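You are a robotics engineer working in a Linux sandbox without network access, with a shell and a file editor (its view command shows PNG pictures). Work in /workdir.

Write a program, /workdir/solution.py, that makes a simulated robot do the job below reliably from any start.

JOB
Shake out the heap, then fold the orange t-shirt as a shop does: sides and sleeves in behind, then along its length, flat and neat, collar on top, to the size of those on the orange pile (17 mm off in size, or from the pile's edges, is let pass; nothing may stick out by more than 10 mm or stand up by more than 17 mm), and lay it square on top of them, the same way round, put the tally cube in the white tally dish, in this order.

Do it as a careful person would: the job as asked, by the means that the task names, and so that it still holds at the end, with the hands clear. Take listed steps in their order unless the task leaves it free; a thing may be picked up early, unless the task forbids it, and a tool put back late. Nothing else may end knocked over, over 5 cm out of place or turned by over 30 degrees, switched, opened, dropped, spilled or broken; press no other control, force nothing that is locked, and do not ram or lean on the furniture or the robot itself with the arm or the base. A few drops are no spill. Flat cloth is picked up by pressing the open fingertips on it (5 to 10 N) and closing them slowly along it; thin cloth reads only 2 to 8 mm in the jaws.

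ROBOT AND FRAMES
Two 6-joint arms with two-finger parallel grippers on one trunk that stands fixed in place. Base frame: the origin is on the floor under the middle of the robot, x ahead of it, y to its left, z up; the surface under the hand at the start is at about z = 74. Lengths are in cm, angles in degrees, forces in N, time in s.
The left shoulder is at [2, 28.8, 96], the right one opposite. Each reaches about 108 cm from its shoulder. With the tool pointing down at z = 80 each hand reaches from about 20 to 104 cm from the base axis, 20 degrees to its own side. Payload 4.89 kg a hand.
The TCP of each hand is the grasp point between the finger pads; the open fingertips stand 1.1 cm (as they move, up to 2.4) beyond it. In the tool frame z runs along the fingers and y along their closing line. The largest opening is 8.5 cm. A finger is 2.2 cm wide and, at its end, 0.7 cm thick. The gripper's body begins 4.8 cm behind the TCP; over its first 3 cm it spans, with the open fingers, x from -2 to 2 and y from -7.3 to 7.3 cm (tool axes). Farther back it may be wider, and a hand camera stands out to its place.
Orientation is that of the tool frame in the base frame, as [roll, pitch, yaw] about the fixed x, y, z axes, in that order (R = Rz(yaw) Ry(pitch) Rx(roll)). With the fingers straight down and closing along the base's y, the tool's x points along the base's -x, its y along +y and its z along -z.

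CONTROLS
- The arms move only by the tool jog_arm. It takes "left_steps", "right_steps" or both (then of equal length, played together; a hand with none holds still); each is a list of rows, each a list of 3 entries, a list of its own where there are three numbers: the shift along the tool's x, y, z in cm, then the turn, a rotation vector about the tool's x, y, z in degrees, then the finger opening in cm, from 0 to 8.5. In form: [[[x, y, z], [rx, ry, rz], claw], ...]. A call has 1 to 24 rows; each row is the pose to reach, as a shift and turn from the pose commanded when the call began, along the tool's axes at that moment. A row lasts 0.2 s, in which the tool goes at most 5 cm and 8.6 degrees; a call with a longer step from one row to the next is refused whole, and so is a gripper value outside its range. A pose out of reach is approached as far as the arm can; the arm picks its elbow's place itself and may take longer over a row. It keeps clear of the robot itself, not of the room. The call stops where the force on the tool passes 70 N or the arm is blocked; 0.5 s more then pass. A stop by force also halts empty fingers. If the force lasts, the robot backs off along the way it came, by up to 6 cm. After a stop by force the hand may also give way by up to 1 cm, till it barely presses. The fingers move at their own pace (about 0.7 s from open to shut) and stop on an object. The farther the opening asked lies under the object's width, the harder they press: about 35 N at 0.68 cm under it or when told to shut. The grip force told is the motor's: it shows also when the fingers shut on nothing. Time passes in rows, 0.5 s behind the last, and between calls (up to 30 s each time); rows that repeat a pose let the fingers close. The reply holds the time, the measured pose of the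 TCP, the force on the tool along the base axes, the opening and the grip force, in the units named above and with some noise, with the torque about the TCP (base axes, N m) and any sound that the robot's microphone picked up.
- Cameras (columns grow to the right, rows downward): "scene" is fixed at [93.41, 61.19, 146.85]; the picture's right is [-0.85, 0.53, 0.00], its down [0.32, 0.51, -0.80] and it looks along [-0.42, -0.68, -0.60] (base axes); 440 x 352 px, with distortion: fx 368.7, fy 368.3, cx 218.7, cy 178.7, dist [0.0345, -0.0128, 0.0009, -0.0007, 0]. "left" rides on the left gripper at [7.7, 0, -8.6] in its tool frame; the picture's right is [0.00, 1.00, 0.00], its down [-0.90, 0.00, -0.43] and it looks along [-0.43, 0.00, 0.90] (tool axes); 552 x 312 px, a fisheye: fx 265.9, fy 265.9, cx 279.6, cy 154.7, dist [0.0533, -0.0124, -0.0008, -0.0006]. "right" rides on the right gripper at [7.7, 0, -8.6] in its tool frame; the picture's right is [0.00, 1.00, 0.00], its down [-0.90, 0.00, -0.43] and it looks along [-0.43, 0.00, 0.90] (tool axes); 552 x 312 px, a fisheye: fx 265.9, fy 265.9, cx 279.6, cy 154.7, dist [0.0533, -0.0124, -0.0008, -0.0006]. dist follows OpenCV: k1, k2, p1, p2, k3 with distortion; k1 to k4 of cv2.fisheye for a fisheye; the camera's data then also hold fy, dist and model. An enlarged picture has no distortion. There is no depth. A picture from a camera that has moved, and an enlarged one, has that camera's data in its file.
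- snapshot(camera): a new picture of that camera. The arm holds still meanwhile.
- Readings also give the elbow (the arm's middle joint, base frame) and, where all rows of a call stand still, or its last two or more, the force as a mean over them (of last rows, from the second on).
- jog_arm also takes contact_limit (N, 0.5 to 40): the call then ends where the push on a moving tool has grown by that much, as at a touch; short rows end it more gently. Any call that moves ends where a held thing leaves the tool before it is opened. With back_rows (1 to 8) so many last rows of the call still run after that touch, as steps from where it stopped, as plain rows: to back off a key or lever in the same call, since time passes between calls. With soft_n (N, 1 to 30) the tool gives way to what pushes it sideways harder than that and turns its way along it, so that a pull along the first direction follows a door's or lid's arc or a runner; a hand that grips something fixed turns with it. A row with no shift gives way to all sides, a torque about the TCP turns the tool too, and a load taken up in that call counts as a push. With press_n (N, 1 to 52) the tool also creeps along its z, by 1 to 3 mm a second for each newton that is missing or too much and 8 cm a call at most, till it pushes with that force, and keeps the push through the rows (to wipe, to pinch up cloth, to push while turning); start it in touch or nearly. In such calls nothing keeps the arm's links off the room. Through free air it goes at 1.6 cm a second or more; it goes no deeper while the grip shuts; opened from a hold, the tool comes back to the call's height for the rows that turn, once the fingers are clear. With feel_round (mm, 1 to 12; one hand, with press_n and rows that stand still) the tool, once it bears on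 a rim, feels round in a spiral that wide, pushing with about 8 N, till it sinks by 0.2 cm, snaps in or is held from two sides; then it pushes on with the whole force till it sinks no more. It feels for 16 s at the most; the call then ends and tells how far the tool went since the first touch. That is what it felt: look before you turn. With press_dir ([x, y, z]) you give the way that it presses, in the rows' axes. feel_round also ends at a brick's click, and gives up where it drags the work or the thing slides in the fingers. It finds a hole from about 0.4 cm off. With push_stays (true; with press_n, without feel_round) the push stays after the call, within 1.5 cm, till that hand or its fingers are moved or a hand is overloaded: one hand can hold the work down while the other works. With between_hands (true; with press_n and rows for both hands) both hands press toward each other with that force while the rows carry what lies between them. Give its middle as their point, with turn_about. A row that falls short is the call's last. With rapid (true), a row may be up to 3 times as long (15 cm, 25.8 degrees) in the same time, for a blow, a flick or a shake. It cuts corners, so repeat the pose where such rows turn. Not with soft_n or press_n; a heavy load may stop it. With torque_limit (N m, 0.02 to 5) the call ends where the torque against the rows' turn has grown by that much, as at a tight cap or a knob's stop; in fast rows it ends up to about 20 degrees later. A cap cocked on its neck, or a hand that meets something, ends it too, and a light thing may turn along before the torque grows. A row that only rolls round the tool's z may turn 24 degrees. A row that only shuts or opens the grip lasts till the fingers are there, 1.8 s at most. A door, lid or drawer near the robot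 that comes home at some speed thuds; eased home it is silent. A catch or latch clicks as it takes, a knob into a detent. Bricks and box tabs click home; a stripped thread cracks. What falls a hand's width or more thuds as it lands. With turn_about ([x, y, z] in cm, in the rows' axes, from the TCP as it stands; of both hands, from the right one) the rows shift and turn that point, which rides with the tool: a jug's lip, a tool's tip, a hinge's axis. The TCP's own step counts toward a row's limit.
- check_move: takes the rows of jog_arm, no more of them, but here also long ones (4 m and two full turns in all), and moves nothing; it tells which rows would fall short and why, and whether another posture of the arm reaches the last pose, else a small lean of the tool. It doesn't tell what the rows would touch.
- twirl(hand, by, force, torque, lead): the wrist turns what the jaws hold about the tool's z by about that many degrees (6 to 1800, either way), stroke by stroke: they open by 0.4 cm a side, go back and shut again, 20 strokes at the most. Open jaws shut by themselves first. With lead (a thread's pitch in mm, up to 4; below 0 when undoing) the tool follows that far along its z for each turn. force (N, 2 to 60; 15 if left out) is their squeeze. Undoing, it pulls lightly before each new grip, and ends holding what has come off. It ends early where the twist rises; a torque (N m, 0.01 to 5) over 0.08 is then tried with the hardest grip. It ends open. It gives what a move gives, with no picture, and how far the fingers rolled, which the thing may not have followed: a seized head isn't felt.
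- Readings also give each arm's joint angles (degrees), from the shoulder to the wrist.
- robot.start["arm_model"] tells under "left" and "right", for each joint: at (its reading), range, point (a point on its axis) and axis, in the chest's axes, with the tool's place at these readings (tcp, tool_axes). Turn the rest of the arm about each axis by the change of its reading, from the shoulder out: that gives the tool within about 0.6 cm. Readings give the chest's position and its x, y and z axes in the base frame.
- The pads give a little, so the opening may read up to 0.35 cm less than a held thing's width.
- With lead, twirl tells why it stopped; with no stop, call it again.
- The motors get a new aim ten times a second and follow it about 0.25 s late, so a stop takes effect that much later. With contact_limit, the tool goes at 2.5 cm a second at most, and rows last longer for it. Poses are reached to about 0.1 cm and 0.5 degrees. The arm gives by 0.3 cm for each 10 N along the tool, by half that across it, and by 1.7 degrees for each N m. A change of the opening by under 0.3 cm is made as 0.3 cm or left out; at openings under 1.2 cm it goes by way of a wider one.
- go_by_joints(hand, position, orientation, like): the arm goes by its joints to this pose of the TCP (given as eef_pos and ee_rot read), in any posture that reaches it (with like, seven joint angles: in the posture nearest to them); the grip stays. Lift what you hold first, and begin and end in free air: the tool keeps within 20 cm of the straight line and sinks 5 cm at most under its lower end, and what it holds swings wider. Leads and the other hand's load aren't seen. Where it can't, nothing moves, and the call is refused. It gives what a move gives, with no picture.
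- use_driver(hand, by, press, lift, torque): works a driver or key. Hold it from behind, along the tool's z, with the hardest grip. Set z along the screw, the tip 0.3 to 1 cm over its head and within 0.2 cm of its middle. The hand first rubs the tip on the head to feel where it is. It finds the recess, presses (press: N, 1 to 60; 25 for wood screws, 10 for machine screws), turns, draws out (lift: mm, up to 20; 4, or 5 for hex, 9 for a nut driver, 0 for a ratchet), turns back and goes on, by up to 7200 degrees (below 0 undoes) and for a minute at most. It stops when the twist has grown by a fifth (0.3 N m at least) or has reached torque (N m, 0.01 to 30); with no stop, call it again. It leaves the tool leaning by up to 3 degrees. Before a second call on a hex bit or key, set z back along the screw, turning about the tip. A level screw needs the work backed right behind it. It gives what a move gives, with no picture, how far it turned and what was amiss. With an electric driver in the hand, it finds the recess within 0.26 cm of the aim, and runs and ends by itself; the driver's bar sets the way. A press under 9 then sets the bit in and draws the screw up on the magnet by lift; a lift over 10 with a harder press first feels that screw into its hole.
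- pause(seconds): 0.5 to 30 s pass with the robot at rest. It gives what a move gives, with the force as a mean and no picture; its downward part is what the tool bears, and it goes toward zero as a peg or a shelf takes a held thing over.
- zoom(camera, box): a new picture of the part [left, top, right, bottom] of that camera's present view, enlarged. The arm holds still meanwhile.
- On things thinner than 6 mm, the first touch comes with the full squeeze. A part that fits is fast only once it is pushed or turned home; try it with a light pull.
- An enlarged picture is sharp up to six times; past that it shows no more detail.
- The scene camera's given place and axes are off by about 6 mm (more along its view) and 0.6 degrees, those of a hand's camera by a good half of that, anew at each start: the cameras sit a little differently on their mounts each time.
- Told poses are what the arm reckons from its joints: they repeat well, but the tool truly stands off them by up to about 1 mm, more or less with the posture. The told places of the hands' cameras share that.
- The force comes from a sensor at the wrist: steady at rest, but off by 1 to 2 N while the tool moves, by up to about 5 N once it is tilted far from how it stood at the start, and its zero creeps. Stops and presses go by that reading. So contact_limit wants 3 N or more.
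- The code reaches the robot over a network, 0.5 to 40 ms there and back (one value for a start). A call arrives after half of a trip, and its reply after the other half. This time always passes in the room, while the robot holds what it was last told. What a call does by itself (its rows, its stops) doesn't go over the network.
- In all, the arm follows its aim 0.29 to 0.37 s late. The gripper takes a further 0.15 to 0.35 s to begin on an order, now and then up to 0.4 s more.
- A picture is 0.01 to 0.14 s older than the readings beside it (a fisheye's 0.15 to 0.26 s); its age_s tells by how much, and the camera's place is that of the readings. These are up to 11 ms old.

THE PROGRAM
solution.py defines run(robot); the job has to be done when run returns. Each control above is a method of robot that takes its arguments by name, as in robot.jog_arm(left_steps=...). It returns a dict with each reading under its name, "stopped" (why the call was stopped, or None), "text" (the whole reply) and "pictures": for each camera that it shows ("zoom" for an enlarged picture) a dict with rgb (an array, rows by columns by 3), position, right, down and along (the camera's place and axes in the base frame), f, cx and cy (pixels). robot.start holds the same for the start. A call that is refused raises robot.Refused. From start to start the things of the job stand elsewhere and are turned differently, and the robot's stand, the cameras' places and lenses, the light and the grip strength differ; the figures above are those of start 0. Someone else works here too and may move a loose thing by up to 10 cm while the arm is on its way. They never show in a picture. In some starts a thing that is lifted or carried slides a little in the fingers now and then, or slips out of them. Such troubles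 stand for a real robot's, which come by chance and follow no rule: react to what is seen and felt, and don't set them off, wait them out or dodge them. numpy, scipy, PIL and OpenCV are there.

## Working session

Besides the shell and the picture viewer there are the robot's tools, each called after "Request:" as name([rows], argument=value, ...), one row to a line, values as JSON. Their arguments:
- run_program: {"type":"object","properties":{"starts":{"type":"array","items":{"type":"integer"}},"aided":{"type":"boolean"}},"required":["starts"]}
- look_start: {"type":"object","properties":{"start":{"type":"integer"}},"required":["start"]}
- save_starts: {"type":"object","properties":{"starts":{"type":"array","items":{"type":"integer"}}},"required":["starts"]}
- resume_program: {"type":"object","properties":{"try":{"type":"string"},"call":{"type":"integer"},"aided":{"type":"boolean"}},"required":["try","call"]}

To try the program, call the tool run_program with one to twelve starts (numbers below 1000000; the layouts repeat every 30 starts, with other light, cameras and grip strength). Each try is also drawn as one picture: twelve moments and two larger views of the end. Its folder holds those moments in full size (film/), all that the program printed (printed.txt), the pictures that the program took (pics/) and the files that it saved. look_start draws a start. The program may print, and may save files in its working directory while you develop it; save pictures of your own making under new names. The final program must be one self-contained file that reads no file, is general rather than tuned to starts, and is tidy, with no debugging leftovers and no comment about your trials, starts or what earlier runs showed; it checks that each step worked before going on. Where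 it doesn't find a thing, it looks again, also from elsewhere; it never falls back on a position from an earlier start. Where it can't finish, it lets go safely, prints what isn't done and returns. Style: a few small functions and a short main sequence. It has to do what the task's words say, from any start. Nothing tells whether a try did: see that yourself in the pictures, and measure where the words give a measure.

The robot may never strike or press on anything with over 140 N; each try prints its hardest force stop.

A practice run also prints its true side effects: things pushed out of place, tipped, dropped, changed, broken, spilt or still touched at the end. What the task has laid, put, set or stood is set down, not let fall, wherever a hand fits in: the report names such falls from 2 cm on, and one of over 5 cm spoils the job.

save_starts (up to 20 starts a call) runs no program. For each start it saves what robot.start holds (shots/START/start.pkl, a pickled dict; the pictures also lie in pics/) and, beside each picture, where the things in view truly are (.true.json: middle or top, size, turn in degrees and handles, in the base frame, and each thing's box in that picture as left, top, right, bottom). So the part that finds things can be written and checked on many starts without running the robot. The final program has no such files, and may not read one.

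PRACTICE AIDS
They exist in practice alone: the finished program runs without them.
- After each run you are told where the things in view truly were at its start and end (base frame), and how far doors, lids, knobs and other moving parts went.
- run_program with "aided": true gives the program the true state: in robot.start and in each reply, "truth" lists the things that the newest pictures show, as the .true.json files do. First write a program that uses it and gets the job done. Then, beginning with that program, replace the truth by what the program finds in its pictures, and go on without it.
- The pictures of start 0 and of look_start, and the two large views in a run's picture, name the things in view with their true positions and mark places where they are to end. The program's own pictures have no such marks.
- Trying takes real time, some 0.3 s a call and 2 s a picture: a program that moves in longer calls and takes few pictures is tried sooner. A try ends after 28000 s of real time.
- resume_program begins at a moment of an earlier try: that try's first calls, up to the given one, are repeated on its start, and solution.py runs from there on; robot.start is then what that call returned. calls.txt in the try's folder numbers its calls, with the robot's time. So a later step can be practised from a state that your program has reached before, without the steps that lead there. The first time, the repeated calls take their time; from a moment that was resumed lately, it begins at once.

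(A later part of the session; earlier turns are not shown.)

```bash
cd /workdir/dev && cat job.py; cat e10.py; cat b.sh
```

```text
# ---------------------------------------------------------------- The job

class Room:
    """Where the things on the table were last seen. `home` is where the pile belongs;
    `spot` (middle of the hem) and `up` (toward the collar) tell where to fold."""

    def __init__(self, arms):
        self.arms, self.places, self.pushed_along = arms, {}, []
        self.table = self.pile = self.home = self.spot = self.up = None

    def survey(self, *names):
        for x, y in ((60, 44), (50, 22), (66, 60)):
            go_together(self.arms, {h: over(h, (x, y * SIDE[h]), 45) for h in HANDS})
            pictures = [picture(self.arms, h, 50) for h in HANDS]
            low, high = (TopView(pictures, (65, 0), np.array([55, 115]), level, 0.3) for level in (1.2, 3.5))
            table = find_table(low) if 'table' in names else self.table
            pile = find_pile(high) if 'pile' in names else self.pile
            if table is None or pile is None:
                continue
            found = dict(table=table.T, pile=pile, shirt=find_shirt(low, pile), cube=find_cube(low, table), dish=find_dish(low))
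            if all(found[name] is not None for name in names):
                self.table, self.pile, self.arms.wall = table, pile, table[1, 0]
                return self.places.update({name: found[name][0] for name in names})
        raise Failed('could not find the ' + ' or '.join(names))

    def see(self, name, find, height, level, half, near=4.0):
        """Look straight down on a thing. `find` gives its middle first; what it gives is handed on."""
        for _ in range(4):
            centre = self.places[name]
            found = find(look(self.arms, centre, height, level, half))
            if found is None:
                self.survey(name)
                continue
            self.places[name] = found[0]
            if np.linalg.norm(found[0] - centre) < near:
                return found
        raise Failed(f'the {name} is not in view')

    def see_shirt(self, level=0.4):
        return self.see('shirt', lambda view: find_shirt(view, self.pile), 36, level, 36, 7)[1:]

    def see_pile(self, level=PILE):
        self.pile = self.see('pile', find_pile, 32, level, 28)
        if not self.pushed_along:
            self.home = self.pile
        self.pile = self.home._replace(middle=self.pile.middle, up=self.pile.up)

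    def pushed(self, along, across):
        """The pile as it would stand after a push along and one across the way it first lay."""
        return moved(self.pile._replace(up=self.home.up), along, across) if along or across else self.pile

    def see_cube(self):
        return self.see('cube', lambda view: find_cube(view, self.table), 16, 2.0, 16)

    def see_dish(self):
        return self.see('dish', find_dish, 20, 2.5, 20)[0]


def gap(box, xy):
    offset = xy - box.middle
    return np.maximum(abs(offset @ box.up) - box.length / 2, abs(offset @ left_of(box.up)) - box.width / 2)


def moved(box, along, across):
    return box._replace(middle=box.middle + along * box.up + across * left_of(box.up))


def corners(box, steps=(-1, 1)):
    return np.array([moved(box, a * box.length / 2, b * box.width / 2).middle for a in steps for b in steps])


def places_on(table):
    return np.stack(np.meshgrid(*(np.arange(a, b) for a, b in table.T)), -1).reshape(-1, 2)


def free_spot(room, pile):
    """Cost, middle of the hem and direction of the best place to fold: on the table, in reach, and clear of things."""
    hems = places_on(room.table)
    things = [(p, 4.0) for p in corners(pile, (-1, 0, 1))] + [(room.places['cube'], 6.0), (room.places['dish'], 9.0)]
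    best = []
    for deg in range(-30, 31, 5):
        up = heading(deg)
        cost = 0.02 * abs(deg) + 0.02 * np.linalg.norm(hems - [40, 0], axis=1)
        for hand in HANDS:
            at = lambda u, out: hems + u * up + SIDE[hand] * out * left_of(up)
            for u, out, reach in ((35, 22, 88), (41, 14, 90), (33, -3, 88), (39, 7, 88), (2, -15, 86)):
                cost += np.maximum(distance(hand, at(u, out)) - reach, 0) ** 2 / 20
            for u, out in ((0, 17), (37, 25), (52, 15)):
                cost += 5 * np.maximum(np.maximum(room.table[0] + 2.5 - at(u, out), at(u, out) - room.table[1] + 2.5), 0).sum(1) ** 2
            cost += np.maximum(36 - at(0, 17)[:, 0], 0) ** 2 / 20
        for thing, margin in things:
            u, n = (thing - hems) @ up, abs((thing - hems) @ left_of(up))
            clear = np.minimum(np.maximum(abs(u - 22) - 24, n - 17), np.maximum(abs(u - 33) - 9, n - 24))
            cost += np.maximum(margin - clear, 0) ** 2 + np.maximum(margin + 5 - clear, 0) ** 2 / 50
        best.append((cost.min(), deg, hems[cost.argmin()]))
    cost, deg, hem = min(best)
    return cost, hem, heading(deg)


def way_is_free(room, along, across):
    """Whether the pile would stay on the table, and clear of dish and cube, while it is pushed."""
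    boxes = [room.pushed(along * min(2 * t, 1), across * max(2 * t - 1, 0)) for t in np.linspace(0.1, 1, 10)]
    return all(gap(b, room.places['dish']) > 7.5 and gap(b, room.places['cube']) > 4
               and np.all((corners(b) > room.table[0]) & (corners(b) < room.table[1])) for b in boxes)


def push_pile(arms, room, goal, axis, level, within):
    """Push the pile along `axis` till it is abreast of `goal`, steering a little toward it."""
    for _ in range(3):
        along, across = np.array([axis, left_of(axis)]) @ (goal - room.pile.middle)
        if abs(along) < within:
            return
        steer = min(abs(along) / 10, 2.0)
        shift = along * axis + np.clip(across, -steer, steer) * left_of(axis)
        room.places['pile'] = room.pile.middle + push(arms, room.pile, np.sign(along) * axis, shift)
        room.see_pile(level)
    check(abs(axis @ (goal - room.pile.middle)) < 2.5, 'the pile does not slide')


def move_pile(arms, room, along, across):
    for length, axis in ((along, room.home.up), (across, left_of(room.home.up))):
        if length:
            room.pushed_along.append(axis)
            push_pile(arms, room, room.pile.middle + length * axis, axis, PILE, 2.5)


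def put_pile_back(arms, room):
    for axis in room.pushed_along[::-1]:
        push_pile(arms, room, room.home.middle, axis, PILE + 1, 1.0)


def make_room(arms, room):
    """Choose where to fold; a pile that stands in the only place both hands reach is pushed aside for the while."""
    shifts = [(0, 0)] + [(a, b) for a in (0, -10) for b in (-10, -15, -20) if way_is_free(room, a, b)]
    move_pile(arms, room, *min(shifts, key=lambda s: free_spot(room, room.pushed(*s))[0] + 6 * np.count_nonzero(s)))
    _, room.spot, room.up = free_spot(room, room.pile)


def get_ready(arms, room):
    """Find the things, measure the cameras and choose where to fold."""
    room.survey('table', 'pile', 'shirt', 'cube', 'dish')
    marks = ((room.places['cube'], 1.25, lambda view: view.orange), (moved(room.pile, -6, 0).middle, PILE, lambda view: view.print))
    for hand in HANDS:
        calibrate(arms, hand, *min(marks, key=lambda mark: distance(hand, mark[0])))
    room.see_pile()
    make_room(arms, room)


def unmoved(arms, hand, view, mask):
    """How well what the hand sees right under it agrees with an earlier view."""
    now = TopView([picture(arms, hand)], arms.at[hand][:2], 5)
    return np.mean((now.orange | now.print) == view.sample(mask.astype(float), now.xy).round())


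def heap_ends(arms, room):
    """Where the hands are to pinch the two ends of the heap; one that is too far for its hand is drawn nearer by the other."""
    for _ in range(5):
        view, shirt = room.see_shirt()
        left, right = far_ends(view.outline(shirt), room.up if view.area(shirt) > 900 else np.zeros(2))
        across = unit(left - right)
        spots = {'left': pose(left - 2.3 * across, 0, angle(across) - 158, grip=3.5),
                 'right': pose(right + 1.6 * across, 0, angle(across) - 121, grip=3.5)}
        far = [h for h, p in spots.items() if lean_needed(h, p, heading(p[3])) > 40]
        if not far:
            go_together(arms, {h: within_reach(h, p, heading(p[3]), 3.0) + 10 * UP for h, p in spots.items()})
            if min(unmoved(arms, h, view, shirt) for h in HANDS) > 0.72:
                return spots
            continue
        hand, end = other(far[0]), spots[far[0]]
        shift = SIDE[far[0]] * across * np.clip(distance(far[0], end[:2]) - 80, 10, 30)
        go_alone(arms, hand, [end + 14 * UP], end[:2] + shift)
        pinch(arms, {hand: end})
        carry(arms, {hand: [arms.shifted(hand, up=1), arms.shifted(hand, shift, 1)]}, speed=3)
        let_go(arms, unit(shift), [hand])
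        room.places['shirt'] = room.places['shirt'] + 0.8 * shift
    raise Failed('the heap is out of reach')


def shake_out(arms, room):
    """Lift the heap by its ends, draw it taut, shake it and lay it down on its front."""
    spots = heap_ends(arms, room)
    pinch(arms, spots)
    span = min(np.linalg.norm(spots['left'][:2] - spots['right'][:2]) + 4, 44.0)
    hang = lambda span, *steps: way(room.spot, room.up, span, steps)
    room.places['shirt'] = room.spot + 21 * room.up
    carry(arms, {h: [arms.shifted(h, up=8), arms.shifted(h, up=20)] + p for h, p in hang(span, (5, 33, 0), (-3, 37, 0)).items()})
    taut = not carry(arms, hang(45, (-3, 37, 0)), contact_limit=5)
    span = np.linalg.norm(arms.at['left'][:2] - arms.at['right'][:2]) - 2 * taut
    carry(arms, hang(span - 1, *[(-3, height, 0) for height in (33, 40, 33, 40, 35, 35)]), speed=14, rapid=True)
    carry(arms, hang(span, (-3, 30, 0), (0, 26, 0), (9, 19, 0), (22, 9, -10), (33, 3, -20), (35, 1.2, -20)), speed=4)
    let_go(arms, room.up)


def lay_flat(arms, room, view, shirt, width):
    """Hang the shirt by the corners of its hem, stretch the hem to `width` and lay the shirt down again, collar first."""
    hem, up, misfit = fit_hem(view, shirt, room.up)
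    check(misfit < 1.0, 'the hem does not lie open')
    left, right = hem_corners(view, shirt, hem, up)
    up, span = -left_of(unit(left - right)), np.linalg.norm(left - right) - 3.2
    pinch(arms, pair((left + right) / 2 + 0.5 * up, 0, span, angle(up), grip=3.5), 1.7 * up)
    hang = lambda *steps: way(room.spot, room.up, np.clip(width - 3.0, span + 0.2, span + 3.2), steps)
    room.places['shirt'] = room.spot + 22 * room.up
    carry(arms, hang((13, 12, 0), *4 * [(47, 45, 45)]), speed=4)
    carry(arms, hang((47, 42, 45), (33, 35, 35), (5.5, 3, 25), (2.5, 1.2, 25)), speed=4)
    let_go(arms, -room.up)


def spread(arms, room):
    """See to it that the shirt lies on its front at its full length and width.
    A hem narrower than the body is turned under, and has to be stretched twice."""
    narrower = []
    for _ in range(5):
        view, shirt = room.see_shirt()
        hem, up, _ = fit_hem(view, shirt, room.up)
        body = fit_body(view, shirt, hem, up, 22)
        narrower.append(body.width - np.linalg.norm(np.subtract(*hem_corners(view, shirt, hem, up))))
        if body.length > 40.5 and 31.2 < body.width < 34.5 and max(narrower[-2:]) < 1.8 and view.area(shirt & view.print) < 3:
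            return view, shirt, body
        lay_flat(arms, room, view, shirt, min(body.width, 32.0))
    raise Failed('the shirt does not lie flat')


def fold_side(arms, room, view, shirt, body, hand):
    """`hand` takes the sleeve on its side and the other the corner of the hem; both carry them over to the back."""
    out = SIDE[hand] * left_of(body.up)
    u, n = np.array([body.up, out]) @ (view.xy[shirt] - body.middle).T
    along = u[(u > 20) & (n > n[u > 20].max() - 2)].mean()
    corner = hem_corners(view, shirt, body.middle, body.up)[HANDS.index(hand)]
    spots = {hand: body.middle + along * body.up + (n[abs(u - along) < 1].max() - 1.6) * out, other(hand): corner + 1.6 * body.up - 1.2 * out}
    pinch(arms, {h: pose(p, 0, angle(body.up), grip=3.5) for h, p in spots.items()}, -1.7 * out)
    half, ends = room.pile.width / 2 + 0.4, {}
    for h, level, bulge in ((hand, 30, 0.25), (other(hand), 8, 0.65)):
        excess = -n[abs(u - level) < 2].min() - half
        crease = half - bulge - (np.clip(excess, -0.7, 0.7) if excess < 3 else 0.0)
        ends[h] = spots[h] - (2 * ((spots[h] - body.middle) @ out - crease) - 1.9) * out
    carry(arms, {h: arc(arms.at[h], ends[h], 1.5, 25) for h in HANDS}, speed=3)
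    let_go(arms, -out)


def fold_length(arms, room, strip):
    """Carry the hem over toward the collar, so far that the length of the pile is left."""
    pinch(arms, pair(strip.middle + 1.4 * strip.up, 0.1, strip.width - 4.5, angle(strip.up), grip=4.0, splay=10), 1.9 * strip.up, 0.21)
    shift = 2 * (strip.length - room.pile.length - 5.1) * strip.up - 0.35 * left_of(strip.up)
    carry(arms, {h: arc(arms.at[h], arms.at[h][:2] + shift, 2.5, 20) for h in HANDS}, speed=3)
    let_go(arms, strip.up)
    room.places['shirt'] = strip.middle + (strip.length - 11) * strip.up


def see_packet(room, up):
    """Measure the folded shirt and check it against the pile."""
    view, shirt = room.see_shirt(1.5)
    packet = fit_box(view.outline(shirt), up)
    misfit = max(abs(packet.length - room.pile.length - 0.6), abs(packet.width - room.pile.width - 0.6))
    check(misfit < 2.2 and squareness(view, shirt) > 0.8, 'the shirt is not folded to the size of the pile')
    return packet


def fold(arms, room):
    view, shirt, body = spread(arms, room)
    for hand in HANDS:
        fold_side(arms, room, view, shirt, body, hand)
        view, shirt = room.see_shirt()
    strip = fit_body(view, shirt, body.middle, body.up, 35)
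    check(abs(strip.width - room.pile.width - 1) < 2.5, 'the sides are not folded in to the width of the pile')
    fold_length(arms, room, strip)
    return see_packet(room, strip.up)


def laying(pile, packet):
    """The way of both hands that lays the shirt, hanging by its fold, on the pile, collar first."""
    steps = [(20, 25, 0), (20, 19, 0), (13, 14.5, 0), (3, 3.9, 4), (0, 1.9, 5)]
    fold_edge, up = moved(pile, 2.35 - packet.length / 2, 0).middle, heading(angle(pile.up) - 1.2)
    return way(fold_edge, up, packet.width - 3.7, [(u, PILE + h, lean) for u, h, lean in steps], 15)


def can_lay(arms, pile, packet):
    ways = laying(pile, packet)
    ends = {h: poses[-1] for h, poses in ways.items()}
    return (all(lean_needed(h, p) < 47 for h in HANDS for p in ways[h])
            and arms.can_go({h: ways[h] + parting(ends, h, -pile.up) for h in HANDS}))


def shift_into_reach(arms, room, packet):
    """The shortest push, along and across the pile, after which both hands can lay the shirt on it."""
    go_together(arms, pair(room.spot + 10 * room.up, 29, 24, 0, grip=4.5, splay=15))
    for along, across in sorted(((a, b) for a in (0, 10) for b in (0, *range(6, 60, 3))), key=sum):
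        slack = 2.0 if along or across else 0.0
        cramped = across and pushing(room.pushed(along, 0), left_of(room.home.up), across * left_of(room.home.up))[2]
        if slack and (cramped or not way_is_free(room, along, across)):
            continue
        if can_lay(arms, room.pushed(along - slack * bool(along), across - slack), packet):
            return along, across
    raise Failed('the pile is out of reach')


def bring_pile_into_reach(arms, room, packet):
    room.see_pile()
    for _ in range(6):
        shift = shift_into_reach(arms, room, packet)
        if not any(shift):
            return
        move_pile(arms, room, *shift)
    raise Failed('the pile is out of reach')


def turn_round(arms, room, packet, pile):
    """Spin the folded shirt on the table, so that its fold comes to the far side and it lies well to the left of `pile`."""
    start, goal = packet.middle, room.spot + 18 * room.up
    goal[1] = max(goal[1], pile.middle[1] + 28)
    if distance(nearer(start), start) > 86:
        slide(arms, start, goal, angle(packet.up), 0)
        start = goal
    slide(arms, start, goal, angle(packet.up) - 90, 190)
    room.places['shirt'] = goal


def stack(arms, room, packet):
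    """Lift the folded shirt by its fold and lay it, front up, on the pile."""
    turn_round(arms, room, packet, room.pushed(*shift_into_reach(arms, room, packet)))
    bring_pile_into_reach(arms, room, packet)
    packet = see_packet(room, packet.up)
    ways, edge = laying(room.pile, packet), moved(packet, packet.length / 2 - 1.3, 0).middle
    pinch(arms, pair(edge, 0.2, packet.width - 4.0, angle(packet.up), -6, 4.5, 15), -2.0 * packet.up, 0.42)
    carry(arms, way(edge, packet.up, packet.width - 3.7, [(-5, 7, 0), (-15, 19, 0), (-17, 28, 0)], 15), speed=4)
    check(carry(arms, {h: 3 * poses[:1] for h, poses in ways.items()}, speed=4) and carry(arms, ways, speed=3), 'the hands did not get to the pile')
    let_go(arms, -room.pile.up)
    pat(arms, room.pile)


def overhang(arms, pile):
    """How far cloth reaches past the edges of the pile; without end unless the print shows on top, the right way round."""
    view = look(arms, pile.middle, 32, PILE + 1.5, 28)
    top = find_pile(view)
    return max(gap(pile, view.outline(m)).max() for m in view.cloths()) if top is not None and top.up @ pile.up > 0.9 else np.inf


def hindrance(room, hand, xy, clear=7.0):
    """How bad places are for a hand that is low: near the pile, near the table's edge, or too near or far for the arm."""
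    edge = np.minimum(xy - room.table[0], room.table[1] - xy).min(-1)
    return sum(np.maximum(lack, 0) ** 2 for lack in (clear - gap(room.pile, xy), clear - 2 - edge, (abs(distance(hand, xy) - 60) - 26) / 3))


def low_route(room, hand, start, goal):
    """The way for the cube, which is carried low so that it cannot fall far: straight, or round some corners of the pile."""
    ring = [moved(room.pile, 18 * a, 16 * b).middle for a, b in 2 * ((1, 1), (1, -1), (-1, -1), (-1, 1))]
    routes = [[start, *ring[first:first + count][::turn], goal] for first in range(4) for count in range(4) for turn in (1, -1)]
    cost = lambda a, b: np.linalg.norm(b - a) * (0.1 + hindrance(room, hand, np.linspace(a, b, 40)).mean())
    return min(routes, key=lambda route: sum(map(cost, route, route[1:])))


def handover_place(room):
    places = places_on(room.table)
    cost = sum(hindrance(room, h, places, 11.0) for h in HANDS) + np.linalg.norm(places - room.spot - 10 * room.up, axis=1) / 100
    return places[cost.argmin()]


def move_cube(arms, room, place, deg):
    """Carry the cube into the dish or, with a hand that does not reach the dish, to where the other one can take it."""
    last, handover = nearer(room.places['dish']), handover_place(room)
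    hand = last if distance(last, place) < max(86, distance(last, handover) + 3, distance(other(last), place)) else other(last)
    yaw = wrap(deg, angle(place - BASE[hand]), 90)
    at = lambda xy, height, grip=0.0: pose(xy, height, yaw, grip=grip)
    goal = room.places['dish'] if hand == last else handover
    go_alone(arms, hand, [at(place, 14, 6.0), at(place, 4.5, 6.0)], goal)
    floor = 1.0 if np.linalg.norm(place - room.places['dish']) < 5 else 0.3
    if arms.move({hand: at(place, floor, 6.0)}, contact_limit=6):
        arms.move({hand: 3 * [at(place, floor)]})
    if not 2.0 < arms.width(hand) < 3.0:
        return arms.move({hand: [arms.shifted(hand, grip=6.0), arms.shifted(hand, up=8, grip=6.0)]})
    arms.move({hand: [at(xy, 4.7) for xy in low_route(room, hand, place, goal)] + [at(goal, 4.7)]}, speed=3)
    room.places['cube'] = arms.at[hand][:2]
    empty_hands(arms)


def tally(arms, room):
    """Move the cube till it is seen in the dish."""
    for _ in range(8):
        dish = room.see_dish()
        place, deg = room.see_cube()
        if np.linalg.norm(place - dish) < 3.0:
            return
        move_cube(arms, room, place, deg)
    raise Failed('the cube is not in the dish')


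def shake_and_fold(arms, room):
    for attempts_left in (2, 1, 0):
        try:
            shake_out(arms, room)
            return fold(arms, room)
        except Exception as trouble:
            check(attempts_left, trouble)
            print('Starting again:', trouble)
            empty_hands(arms)


def fold_and_stack(arms, room):
    get_ready(arms, room)
    stack(arms, room, shake_and_fold(arms, room))
    check(overhang(arms, room.pile) < 3.0, 'the shirt does not lie square on the pile')


def attempt(task, step, arms, room):
    try:
        step(arms, room)
        return True
    except Exception as trouble:
        print(f'Not done: {task} ({trouble})')
        empty_hands(arms)
        return False


def run(robot):
    arms = Arms(robot)
    room = Room(arms)
    stacked = attempt('folding the shirt and laying it on the pile', fold_and_stack, arms, room)
    attempt('pushing the pile back to its place', put_pile_back, arms, room)
    if stacked:
        attempt('putting the cube in the dish', tally, arms, room)
    else:
        print('Not done: putting the cube in the dish')
    arms.move({h: risen(arms, h, 25) for h in HANDS})

def shots(arms):
    r = arms.robot.zoom(camera='scene', box=[100, 40, 300, 200])
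def run(robot):
    arms = Arms(robot)
    for h in HANDS: arms.at[h][6] = 0
    pile = Box(np.array([73.6, -24.7]), heading(-13), 21.6, 17.6)
    up = -left_of(unit(arms.at['left'][:2] - arms.at['right'][:2]))
    edge = (arms.at['left'][:2] + arms.at['right'][:2]) / 2 + 2 * up
    packet = Box(0, up, 22.3, 18.3)
    ways = laying(pile, packet)
    arms.move({h: 2 * [arms.shifted(h, up=0.5)] for h in HANDS})
    spots = pair(edge, 0.0, packet.width - 4.0, angle(packet.up), -6, 4.5, 15)
    thin = [h for h in HANDS if arms.width(h) < 0.42]
    if thin:
        arms.move({h: arms.shifted(h, packet.up, grip=4.5) for h in thin})
        spots = {h: spots[h] for h in thin}; slide = -2 * packet.up; press = 9
        spots = {h: within_reach(h, p, heading(p[3]), 3.0) for h, p in spots.items()}
        low = {h: p + UP * 1.1 * np.sin(np.radians(np.linalg.norm(p[4:6]))) for h, p in spots.items()}
        arms.move({h: [p + UP * 8, p + UP * 2.5] for h, p in low.items()})
        idle = {h: arms.force(h)[2] for h in low}
        arms.move(low, speed=1.5)
        ease = {h: np.clip(0.04 * (arms.force(h)[2] - idle[h] - press), -0.25, 0.6) for h in low}
        arms.move({h: [arms.shifted(h, up=ease[h]), arms.shifted(h, slide / 2, ease[h], 0.0)]
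                   + 4 * [arms.shifted(h, slide, ease[h] + 0.05, 0.0)] for h in low})
        arms.move({h: 2 * [arms.shifted(h, up=0.5)] for h in low})
    shots(arms)
    carry(arms, way(edge, packet.up, packet.width - 3.7, [(-5, 7, 0), (-15, 19, 0), (-17, 28, 0)], 15), speed=4); shots(arms)
    carry(arms, {h: 3 * poses[:1] for h, poses in ways.items()}, speed=4)
    carry(arms, ways, speed=3)
    let_go(arms, -pile.up)
    pat(arms, pile)
    log(overhang(arms, pile))
#!/bin/bash
cd /workdir/dev; cat motion.py sight.py hem.py hands.py job.py "$@" spy.py > /workdir/solution.py; python3 -m pyflakes /workdir/solution.py 2>/dev/null | head
```

```bash
cd /workdir/dev && cat motion.py sight.py hem.py; cat spy.py; ls ../runs | tail -8
```

```text
"""Shake out a heaped t-shirt, fold it as a shop does, lay it on the pile and put the tally cube in its dish.

A pose is [x, y, height of the fingertips over the table, yaw, lean toward x, lean toward y, finger opening].
`up` is a shirt's direction from hem to collar. Lengths are in cm, angles in degrees.
"""
from collections import namedtuple

import numpy as np
import cv2
from scipy import ndimage, optimize
from scipy.spatial.transform import Rotation

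TABLE = 74.0
PILE = 4.2
HANDS = ('left', 'right')
SIDE = {'left': 1.0, 'right': -1.0}
BASE = {'left': np.array([6.0, 42.0]), 'right': np.array([6.0, -42.0])}
TIP = 2.3
UP = np.eye(7)[2]
Box = namedtuple('Box', 'middle up length width')


# ---------------------------------------------------------------- Moving the arms

def unit(v):
    v = np.asarray(v, float)
    return v / max(np.linalg.norm(v), 1e-9)


def heading(deg):
    return np.array([np.cos(np.radians(deg)), np.sin(np.radians(deg))])


def angle(v):
    return np.degrees(np.arctan2(v[1], v[0]))


def left_of(v):
    return np.array([-v[1], v[0]])


def wrap(deg, about=0.0, period=360.0):
    return (deg - about + period / 2) % period - period / 2 + about


def pose(xy, height, yaw=0.0, lean=(0.0, 0.0), grip=0.0):
    return np.array([xy[0], xy[1], height, yaw, lean[0], lean[1], grip], float)


def frame(p):
    """Place of the TCP and axes of the tool for a pose."""
    c, s = heading(p[3])
    axes = cv2.Rodrigues(np.radians([p[5], -p[4], 0.0]))[0] @ [[-c, -s, 0], [-s, c, 0], [0, 0, -1.0]]
    return np.array([p[0], p[1], TABLE + p[2]]) - TIP * axes[:, 2], axes


def read_pose(hand, reading):
    axes = Rotation.from_euler('xyz', reading[hand + '_ee_rot'], degrees=True).as_matrix()
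    tip = np.array(reading[hand + '_eef_pos']) + TIP * axes[:, 2]
    lean = unit(axes[:2, 2]) * np.degrees(np.arccos(min(1.0, -axes[2, 2])))
    level = Rotation.from_rotvec([-lean[1], lean[0], 0], degrees=True).as_matrix() @ axes
    yaw = wrap(angle(-level[:2, 0]), -SIDE[hand] * reading[hand + '_joint angles'][0])
    return pose(tip, tip[2] - TABLE, yaw, lean, np.clip(reading[hand + '_width'], 0, 8.5))


def spare_reach(hand, p):
    """How far the arm is from being stretched out, and from meeting its own base."""
    tcp, axes = frame(p)
    z = axes[:, 2]
    wrist = tcp - 24.2 * z - [*BASE[hand], 96.0]
    rho = max(np.hypot(wrist[0], wrist[1]), 13.4)
    ax, ay = left_of(heading(angle(wrist) + SIDE[hand] * np.degrees(np.arcsin(13.3 / rho))))
    link = unit([-z[2] * ay, z[2] * ax, z[0] * ay - z[1] * ax])
    return (81.7 - np.linalg.norm(wrist + 13.3 * SIDE[hand] * np.array([ax, ay, 0.0]) - 10.0 * link),
            rho - np.interp(wrist[2], (17, 25), (26.7, 18.5)))


def within_reach(hand, p, way=None, spare=2.0):
    """The pose, leaning as much more as the arm needs to get there; along `way` if one is given."""
    far, near = spare_reach(hand, p)
    if min(far, near) >= spare:
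        return p
    out = unit(p[:2] - BASE[hand]) * np.sign(near - far)
    step = np.zeros(7)
    step[4:6] = out if way is None else way * np.sign(way @ out)
    leans = np.arange(0.0, 76.0, 7.5)
    room = np.array([min(spare_reach(hand, p + k * step)) for k in leans])
    best = room.argmax() + 1
    return p + np.interp(spare, room[:best], leans[:best]) * step


def lean_needed(hand, p, way=None):
    p = within_reach(hand, p, way)
    return np.linalg.norm(p[4:6]) if min(spare_reach(hand, p)) > 1.5 else 90.0


def off_wall(p, wall):
    """The pose, leaning no more than leaves the wrist clear of the wall."""
    p = p.copy()
    p[4] = max(p[4], -np.degrees(np.arcsin(np.clip((wall - 5 - p[0]) / 32, -1, 1))))
    return p


def stride(a, b, speed, turn):
    """The step from one pose to another, as a share of what a row may take."""
    (p, r), (q, s) = frame(a), frame(b)
    turned = np.degrees(np.arccos(np.clip((np.trace(r.T @ s) - 1) / 2, -1, 1)))
    return max(np.linalg.norm(q - p) / speed, turned / turn)


class Arms:
    """Turns ways of poses into rows for the robot. `at` is where each hand was last sent."""
    def __init__(self, robot):
        self.robot = robot
        self.reading = robot.start
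        self.wall = np.inf
        self.camera_error = {h: np.zeros(3) for h in HANDS}
        self.at = {h: read_pose(h, robot.start) for h in HANDS}

    def rows(self, ways, speed, turn):
        rows = {h: [self.at[h]] for h in ways}
        for k in range(max(map(len, ways.values()))):
            goal = {h: within_reach(h, off_wall(w[min(k, len(w) - 1)], self.wall)) for h, w in ways.items()}
            count = max(1, *(int(np.ceil(max(stride(rows[h][-1], goal[h], speed, turn),
                                             abs(goal[h][3] - rows[h][-1][3]) / turn))) for h in ways))
            while True:
                leg = {h: [within_reach(h, p, spare=1.0) for p in np.linspace(rows[h][-1], goal[h], count + 1)[1:]] for h in ways}
                if count > 60 or all(stride(a, b, speed, turn) < 1.02 for h in ways for a, b in zip(rows[h][-1:] + leg[h], leg[h])):
                    break
                count += 1 + count // 5
            for h in ways:
                rows[h] += [np.append(p[:6], goal[h][6]) for p in leg[h]]
        return {h: r[1:] for h, r in rows.items()}

    def steps(self, hand, rows):
        origin, axes = frame(self.at[hand])
        return [[(axes.T @ (tcp - origin)).tolist(), Rotation.from_matrix(axes.T @ turned).as_rotvec(degrees=True).tolist(), float(row[6])]
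                for row, (tcp, turned) in zip(rows, map(frame, rows))]

    def can_go(self, ways):
        steps = {h + '_steps': self.steps(h, [within_reach(h, p) for p in poses]) for h, poses in ways.items()}
        return 'fall short' not in self.robot.check_move(**steps)['text']

    def move(self, ways, speed=4.8, **options):
        """Take the hands through their poses, in step; tells whether they got to the last."""
        rows = self.rows({h: np.atleast_2d(w) for h, w in ways.items()}, speed, 24.0 if options.get('rapid') else 8.2)
        for first in range(0, max(map(len, rows.values())), 24):
            part = {h: r[first:first + 24] for h, r in rows.items()}
            self.reading = self.robot.jog_arm(**{h + '_steps': self.steps(h, r) for h, r in part.items()}, **options)
            told = {h: read_pose(h, self.reading) for h in part}
            short = self.reading['stopped'] or any(np.linalg.norm(told[h][:3] - r[-1][:3]) > 1.5 for h, r in part.items())
            for h, r in part.items():
                rests_in_air = len(r) > 2 and r[-1][2] > 10 and np.allclose(r[-1], r[-3])
                self.at[h] = np.append(told[h][:6], r[-1][6]) if short or rests_in_air else r[-1]
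            if short:
                return False
        return True

    def shifted(self, hand, xy=(0.0, 0.0), up=0.0, grip=None):
        p = self.at[hand] + [xy[0], xy[1], up, 0, 0, 0, 0]
        p[6] = p[6] if grip is None else grip
        return p

    def force(self, hand):
        return np.array(self.reading[hand + '_contact_force'])

    def width(self, hand):
        return self.reading[hand + '_width']

    def holds(self, hand):
        return self.at[hand][6] < self.width(hand) - 0.12


# ---------------------------------------------------------------- Finding things in pictures

class TopView:
    """Pictures redrawn as a map of the level `height` above the table, with colours taken relative to the wood."""

    def __init__(self, pictures, centre, half, height=0.4, cell=0.15):
        self.origin, self.cell = np.asarray(centre, float) - half, cell
        self.xy = self.origin + cell * np.moveaxis(np.indices((np.ones(2) * 2 * half / cell).astype(int)), 0, -1)
        nearest = np.argmin([np.linalg.norm(self.xy - p['position'][:2], axis=-1) for p in pictures], axis=0)
        self.red, self.yellow, self.light = np.choose(nearest, [self.colours(p, height) for p in pictures])
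        self.orange = ndimage.binary_opening((self.red > 0.125) & (self.light > -2.0), iterations=round(0.3 / cell))
        washed_out = (self.red < -0.16) & (self.yellow > -0.12) & (self.light > 0.45)
        self.print = ndimage.binary_opening((self.red < -0.06) & (self.yellow > 0.2) | washed_out, iterations=round(0.3 / cell))

    def colours(self, picture, height):
        """Redness, yellowness and lightness over those of the wood, which is the least red of the browns round the map's middle.
        Where the picture is overexposed, yellowness stands in for redness."""
        ray = np.dstack([self.xy, np.full(self.xy.shape[:2], TABLE + height)]) - picture['position']
        scale = picture['f'] / np.maximum(ray @ picture['along'], 1e-3)
        u, v = ray @ picture['right'] * scale + picture['cx'], ray @ picture['down'] * scale + picture['cy']
        r, g, b = np.log(np.moveaxis(cv2.GaussianBlur(picture['rgb'].astype(np.float32), (0, 0), 1.0) + 4, -1, 0))
        red, yellow, light = (cv2.remap(c, np.float32(u), np.float32(v), cv2.INTER_LINEAR, borderValue=-3.0) for c in (r - g, g - b, g))
        brown = (red > 0.03) & (yellow > 0.2) & (np.linalg.norm(self.xy - self.xy.mean((0, 1)), axis=-1) < 32)
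        brown &= abs(yellow - (np.median(yellow[brown]) if brown.any() else 0)) < 0.2
        counts, edges = np.histogram(red[brown], 50, (0.0, 1.0))
        counts = ndimage.gaussian_filter1d(counts.astype(float), 1.5)
        peak = np.flatnonzero((counts == ndimage.maximum_filter1d(counts, 9)) & (counts >= 0.2 * counts.max()))[0]
        wood = brown & (abs(red - edges[peak] - 0.01) < 0.05)
        red_clips, green_clips = red + light > np.log(256), light > np.log(248)
        red, yellow, light = (c - (np.median(c[wood]) if wood.any() else 1.0) for c in (red, yellow, light))
        bleached = red_clips & (red > -0.14) & (yellow < 0.26)
        return [np.where(bleached, np.maximum(red, yellow + 0.065), red), yellow, np.where(green_clips, 1.0, light)]

    def area(self, mask):
        return mask.sum() * self.cell ** 2

    def middle(self, mask):
        return self.xy[mask].mean(0)

    def blobs(self, mask, least, most=np.inf):
        labels, _ = ndimage.label(mask)
        areas = np.bincount(labels.ravel()) * self.cell ** 2
        return [ndimage.binary_fill_holes(labels == k) for k in range(1, len(areas)) if least < areas[k] < most]

    def outline(self, mask):
        contours, _ = cv2.findContours(mask.astype(np.uint8), cv2.RETR_EXTERNAL, cv2.CHAIN_APPROX_NONE)
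        return self.origin + self.cell * max(contours, key=len)[:, 0, ::-1]

    def sample(self, image, xy):
        return ndimage.map_coordinates(image, np.moveaxis((xy - self.origin) / self.cell, -1, 0), order=1, mode='nearest')

    def depth(self, mask):
        return (ndimage.distance_transform_edt(mask) - ndimage.distance_transform_edt(~mask)) * self.cell

    def cloths(self, where=True):
        return self.blobs(ndimage.binary_closing(self.orange | self.print, iterations=2) & where, 150)


def find_table(view):
    """The near right and the far left corner of the table top."""
    wood = (view.red > -0.1) & (view.yellow > -0.35)
    top = max(view.blobs(ndimage.binary_opening(wood, iterations=4), 500), key=np.sum, default=None)
    if top is None:
        return None
    xs, ys = view.xy[top.sum(1) > 0.5 * top.sum(1).max(), 0, 0], view.xy[0, top.sum(0) > 0.5 * top.sum(0).max(), 1]
    return np.array([[xs.min(), ys.min()], [xs.max(), ys.max()]])


def find_cube(view, table):
    spots = [m for m in view.blobs(view.orange & (view.red > 0.28), 2.5, 25)
             if np.all(abs(view.middle(m) - table.mean(0)) < np.ptp(table, axis=0) / 2)
             and np.median(view.red[ndimage.binary_dilation(m, iterations=round(2 / view.cell)) & ~m]) < 0.12]
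    if not spots:
        return None
    cube = max(spots, key=lambda m: view.red[m].mean())
    return view.middle(cube), cv2.minAreaRect(view.outline(cube).astype(np.float32))[2]


def find_dish(view, radius=5.5):
    pale = ((view.red < -0.13) & (view.yellow < -0.2) & (view.light > -0.4)).astype(np.float32)
    wood = (abs(view.red) < 0.1).astype(np.float32)
    steps = np.arange(-round(9 / view.cell), round(9 / view.cell) + 1) * view.cell
    r = np.hypot(*np.meshgrid(steps, steps))
    disc, ring = np.float32(r < radius), np.float32((r > radius) & (r < radius + 3))
    score = cv2.filter2D(pale, -1, disc / disc.sum()) + cv2.filter2D(wood, -1, ring / ring.sum())
    return (view.xy[np.unravel_index(score.argmax(), score.shape)], radius) if score.max() > 1.4 else None


def fit_box(outline, up):
    """Middle, lengthwise direction, length and width of a folded shirt; its sides give the direction."""
    up = heading(wrap(cv2.minAreaRect(outline.astype(np.float32))[2], angle(up), 90))
    for _ in range(2):
        u, n = outline @ up, outline @ left_of(up)
        u, n = u - (u.max() + u.min()) / 2, n - (n.max() + n.min()) / 2
        sides = [(abs(u) < 0.7 * u.max()) & (s * n > 0.5 * n.max()) for s in (1, -1)]
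        up = unit(up + np.mean([np.polyfit(u[side], n[side], 1)[0] for side in sides]) * left_of(up))
    u, n = outline @ up, outline @ left_of(up)
    left, right = (np.median(n[side]) for side in sides)
    low, high = np.percentile(u, [3, 99])
    return Box((low + high) / 2 * up + (left + right) / 2 * left_of(up), up, high - low, left - right)


def squareness(view, mask):
    return view.area(mask) / np.prod(cv2.minAreaRect(view.outline(mask).astype(np.float32))[1])


def find_pile(view):
    """The pile is the squarest cloth with a print on it; the print lies away from the collar."""
    piles = [m for m in view.cloths() if view.area(m & view.print) > 35 and squareness(view, m) > 0.8 and view.area(m) < 750]
    if not piles:
        return None
    pile = max(piles, key=lambda m: squareness(view, m))
    return fit_box(view.outline(pile), view.middle(pile) - view.middle(pile & view.print))


def find_shirt(view, pile):
    offset = view.xy - pile.middle
    on_pile = (abs(offset @ pile.up) < pile.length / 2 + 2) & (abs(offset @ left_of(pile.up)) < pile.width / 2 + 2)
    shirt = max(view.cloths(~on_pile), key=np.sum, default=None)
    return None if shirt is None else (view.middle(shirt), view, shirt)


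def far_ends(outline, ignored):
    """The two points that lie farthest apart, left one first, not counting the way along `ignored`."""
    hull = cv2.convexHull(outline.astype(np.float32))[:, 0]
    flat = hull - np.outer(hull @ ignored, ignored)
    gaps = np.linalg.norm(flat[:, None] - flat, axis=-1)
    ends = hull[list(np.unravel_index(gaps.argmax(), gaps.shape))].astype(float)
    return ends[np.argsort(-ends[:, 1])]


def fit_hem(view, mask, up=(1, 0), width=32.0, depth=18.0):
    """Middle of the hem, direction and misfit of the U of hem and sides that best fits the outline."""
    inside = view.depth(mask)
    along, across = np.linspace(0, depth, 10), np.linspace(-width / 2, width / 2, 17)
    edge = np.vstack([np.c_[0 * across, across], np.c_[along, 0 * along + width / 2], np.c_[along, 0 * along - width / 2]])
    normal = np.vstack([[(1, 0)] * 17, [(0, -1)] * 10, [(0, 1)] * 10])

    def misfit(middle, deg):
        axes = np.array([heading(deg), left_of(heading(deg))])
        on = view.sample(inside, middle[..., None, :] + edge @ axes)
        within = view.sample(inside, middle[..., None, :] + (edge + 2 * normal) @ axes)
        beyond = view.sample(inside, middle[..., None, :] + (edge - 3 * normal) @ axes)
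        return (np.minimum(np.abs(on), 3) + np.clip(-within, 0, 3) + 2 * np.clip(beyond + 0.5, 0, 3)).mean(-1)

    outline = view.outline(mask)[::6]
    turns = angle(up) + np.arange(-50.0, 51, 5)
    table = np.array([misfit(outline, deg) for deg in turns])
    turn, spot = np.unravel_index(table.argmin(), table.shape)
    start = np.append(outline[spot], turns[turn])
    best = optimize.minimize(lambda p: misfit(p[:2], p[2]), start, method='Nelder-Mead',
                             options=dict(initial_simplex=np.vstack([start, start + np.diag([1.0, 1.0, 3.0])]), xatol=0.05, fatol=0.005))
    return best.x[:2], heading(best.x[2]), best.fun


def hem_corners(view, mask, middle, up):
    outline = view.outline(mask)
    outline = outline[(outline - middle) @ up < 10]
    return [outline[np.argmax(outline @ (s * left_of(up) - up))] for s in (1, -1)]


def fit_body(view, mask, hem, up, last):
    """The shirt as a box that starts at the middle of the hem; its sides up to `last` give direction and width."""
    u, n = np.array([up, left_of(up)]) @ (view.outline(mask) - hem).T
    steps = np.arange(4.0, min(last, u.max() - 2), 2.0)
    left, right = np.array([(n[abs(u - k) < 0.6].max(), n[abs(u - k) < 0.6].min()) for k in steps]).T
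    slope, shift = np.polyfit(steps, (left + right) / 2, 1)
    hem, up = hem + shift * left_of(up), unit(up + slope * left_of(up))
    u, n = np.array([up, left_of(up)]) @ (view.outline(mask) - hem).T
    low = np.median(u[(abs(n) < 7) & (u < u.mean())])
    return Box(hem + low * up, up, u[abs(n) < 8].max() - low, np.median(left - right))




import sys, time, inspect, traceback, builtins
T0 = time.time()
def fmt(x):
    if isinstance(x, (np.ndarray, float)): return str(np.round(x, 2).tolist())
    if isinstance(x, tuple): return '(' + ' '.join(map(fmt, x)) + ')'
    return str(x)
def log(*a):
    with open('log.txt', 'a') as f: f.write(f'[{time.time()-T0:4.0f}] ' + ' '.join(map(fmt, a)) + '\n')
def print(*a):
    log('PRINT', *a, traceback.format_exc()[-700:] if sys.exc_info()[0] not in (None, Failed) else ''); builtins.print(*a)
def where():
    return '/'.join([f.function for f in inspect.stack(0)[::-1] if f.frame.f_globals is globals() and f.function not in ('where', 'run', 'move', 'jog_arm', 'zoom', 'wrapped', '<lambda>', 'look', 'picture', 'go_alone', 'go_together', '<genexpr>', 'attempt', 'fold_and_stack', 'see', '<listcomp>', '__init__')])
class Spy:
    def __init__(s, robot): s.robot, s.start, s.Refused, s.n, s.z = robot, robot.start, robot.Refused, 0, 0
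    def jog_arm(s, **k):
        L = s.robot.jog_arm(**k); s.n += 1
        log(f'#{s.n}', where(), 't', L['t'], *[f"{h[0]} {np.round(read_pose(h, L)[:6], 1).tolist()} F{L[h+'_contact_force']} w{L[h+'_width']}" for h in HANDS if h + '_steps' in k], 'STOP ' + L['stopped'] if L['stopped'] else '',
            *['NOTE ' + x.replace('out of reach, approached as far as the arm can', 'OOR') for x in L['text'].split('\n') if 'reach' in x or 'clear' in x or 'sound' in x])
        return L
    def zoom(s, **k):
        L = s.robot.zoom(**k); s.n += 1
        log(f'#{s.n}', where(), 'ZOOM', s.z, *[str([t[q] for q in ('own_corners', 'neck', 'top_z', 'lies_open') + ('centre', 'corners') * ('overhang' in where() or 'put_pile' in where())]).replace(' ', '') for t in L.get('truth', []) if t['name'] == 'orange t-shirt'],
            *[(t['centre'], t['yaw']) for t in L.get('truth', []) if t['name'].startswith('folded') and 'pile' in where() + 'pile' * ('overhang' in where())])
        s.z += 1
        return L
    def __getattr__(s, name): return getattr(s.robot, name)
def spied(name):
    f = globals()[name]
    def wrapped(*a, **k):
        r = f(*a, **k); log('  =', name, *[x for x in (r if isinstance(r, tuple) else [r]) if not isinstance(x, TopView) and np.size(x) < 9]); return r
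    globals()[name] = wrapped
for _n in SPIED if 'SPIED' in globals() else ('fit_box', 'fit_body', 'fit_hem', 'far_ends', 'find_cube', 'find_dish', 'overhang', 'shift_into_reach', 'unmoved'):
    if _n in globals(): spied(_n)
_run = run
def run(robot):
    try: _run(Spy(robot))
    except Exception: log('CRASH', traceback.format_exc()); builtins.print('CRASH')
_calibrate = calibrate
def calibrate(arms, hand, *a):
    _calibrate(arms, hand, *a); log('  = camera_error', hand, arms.camera_error[hand])
_tally = tally
def tally(arms, room):
    if room.pushed_along: overhang(arms, room.pile)
    _tally(arms, room)
042_start2016
042_start2017
042_start2018
042_start2019
042_start2020
042_start2021
043_start2011
044_start2011
```

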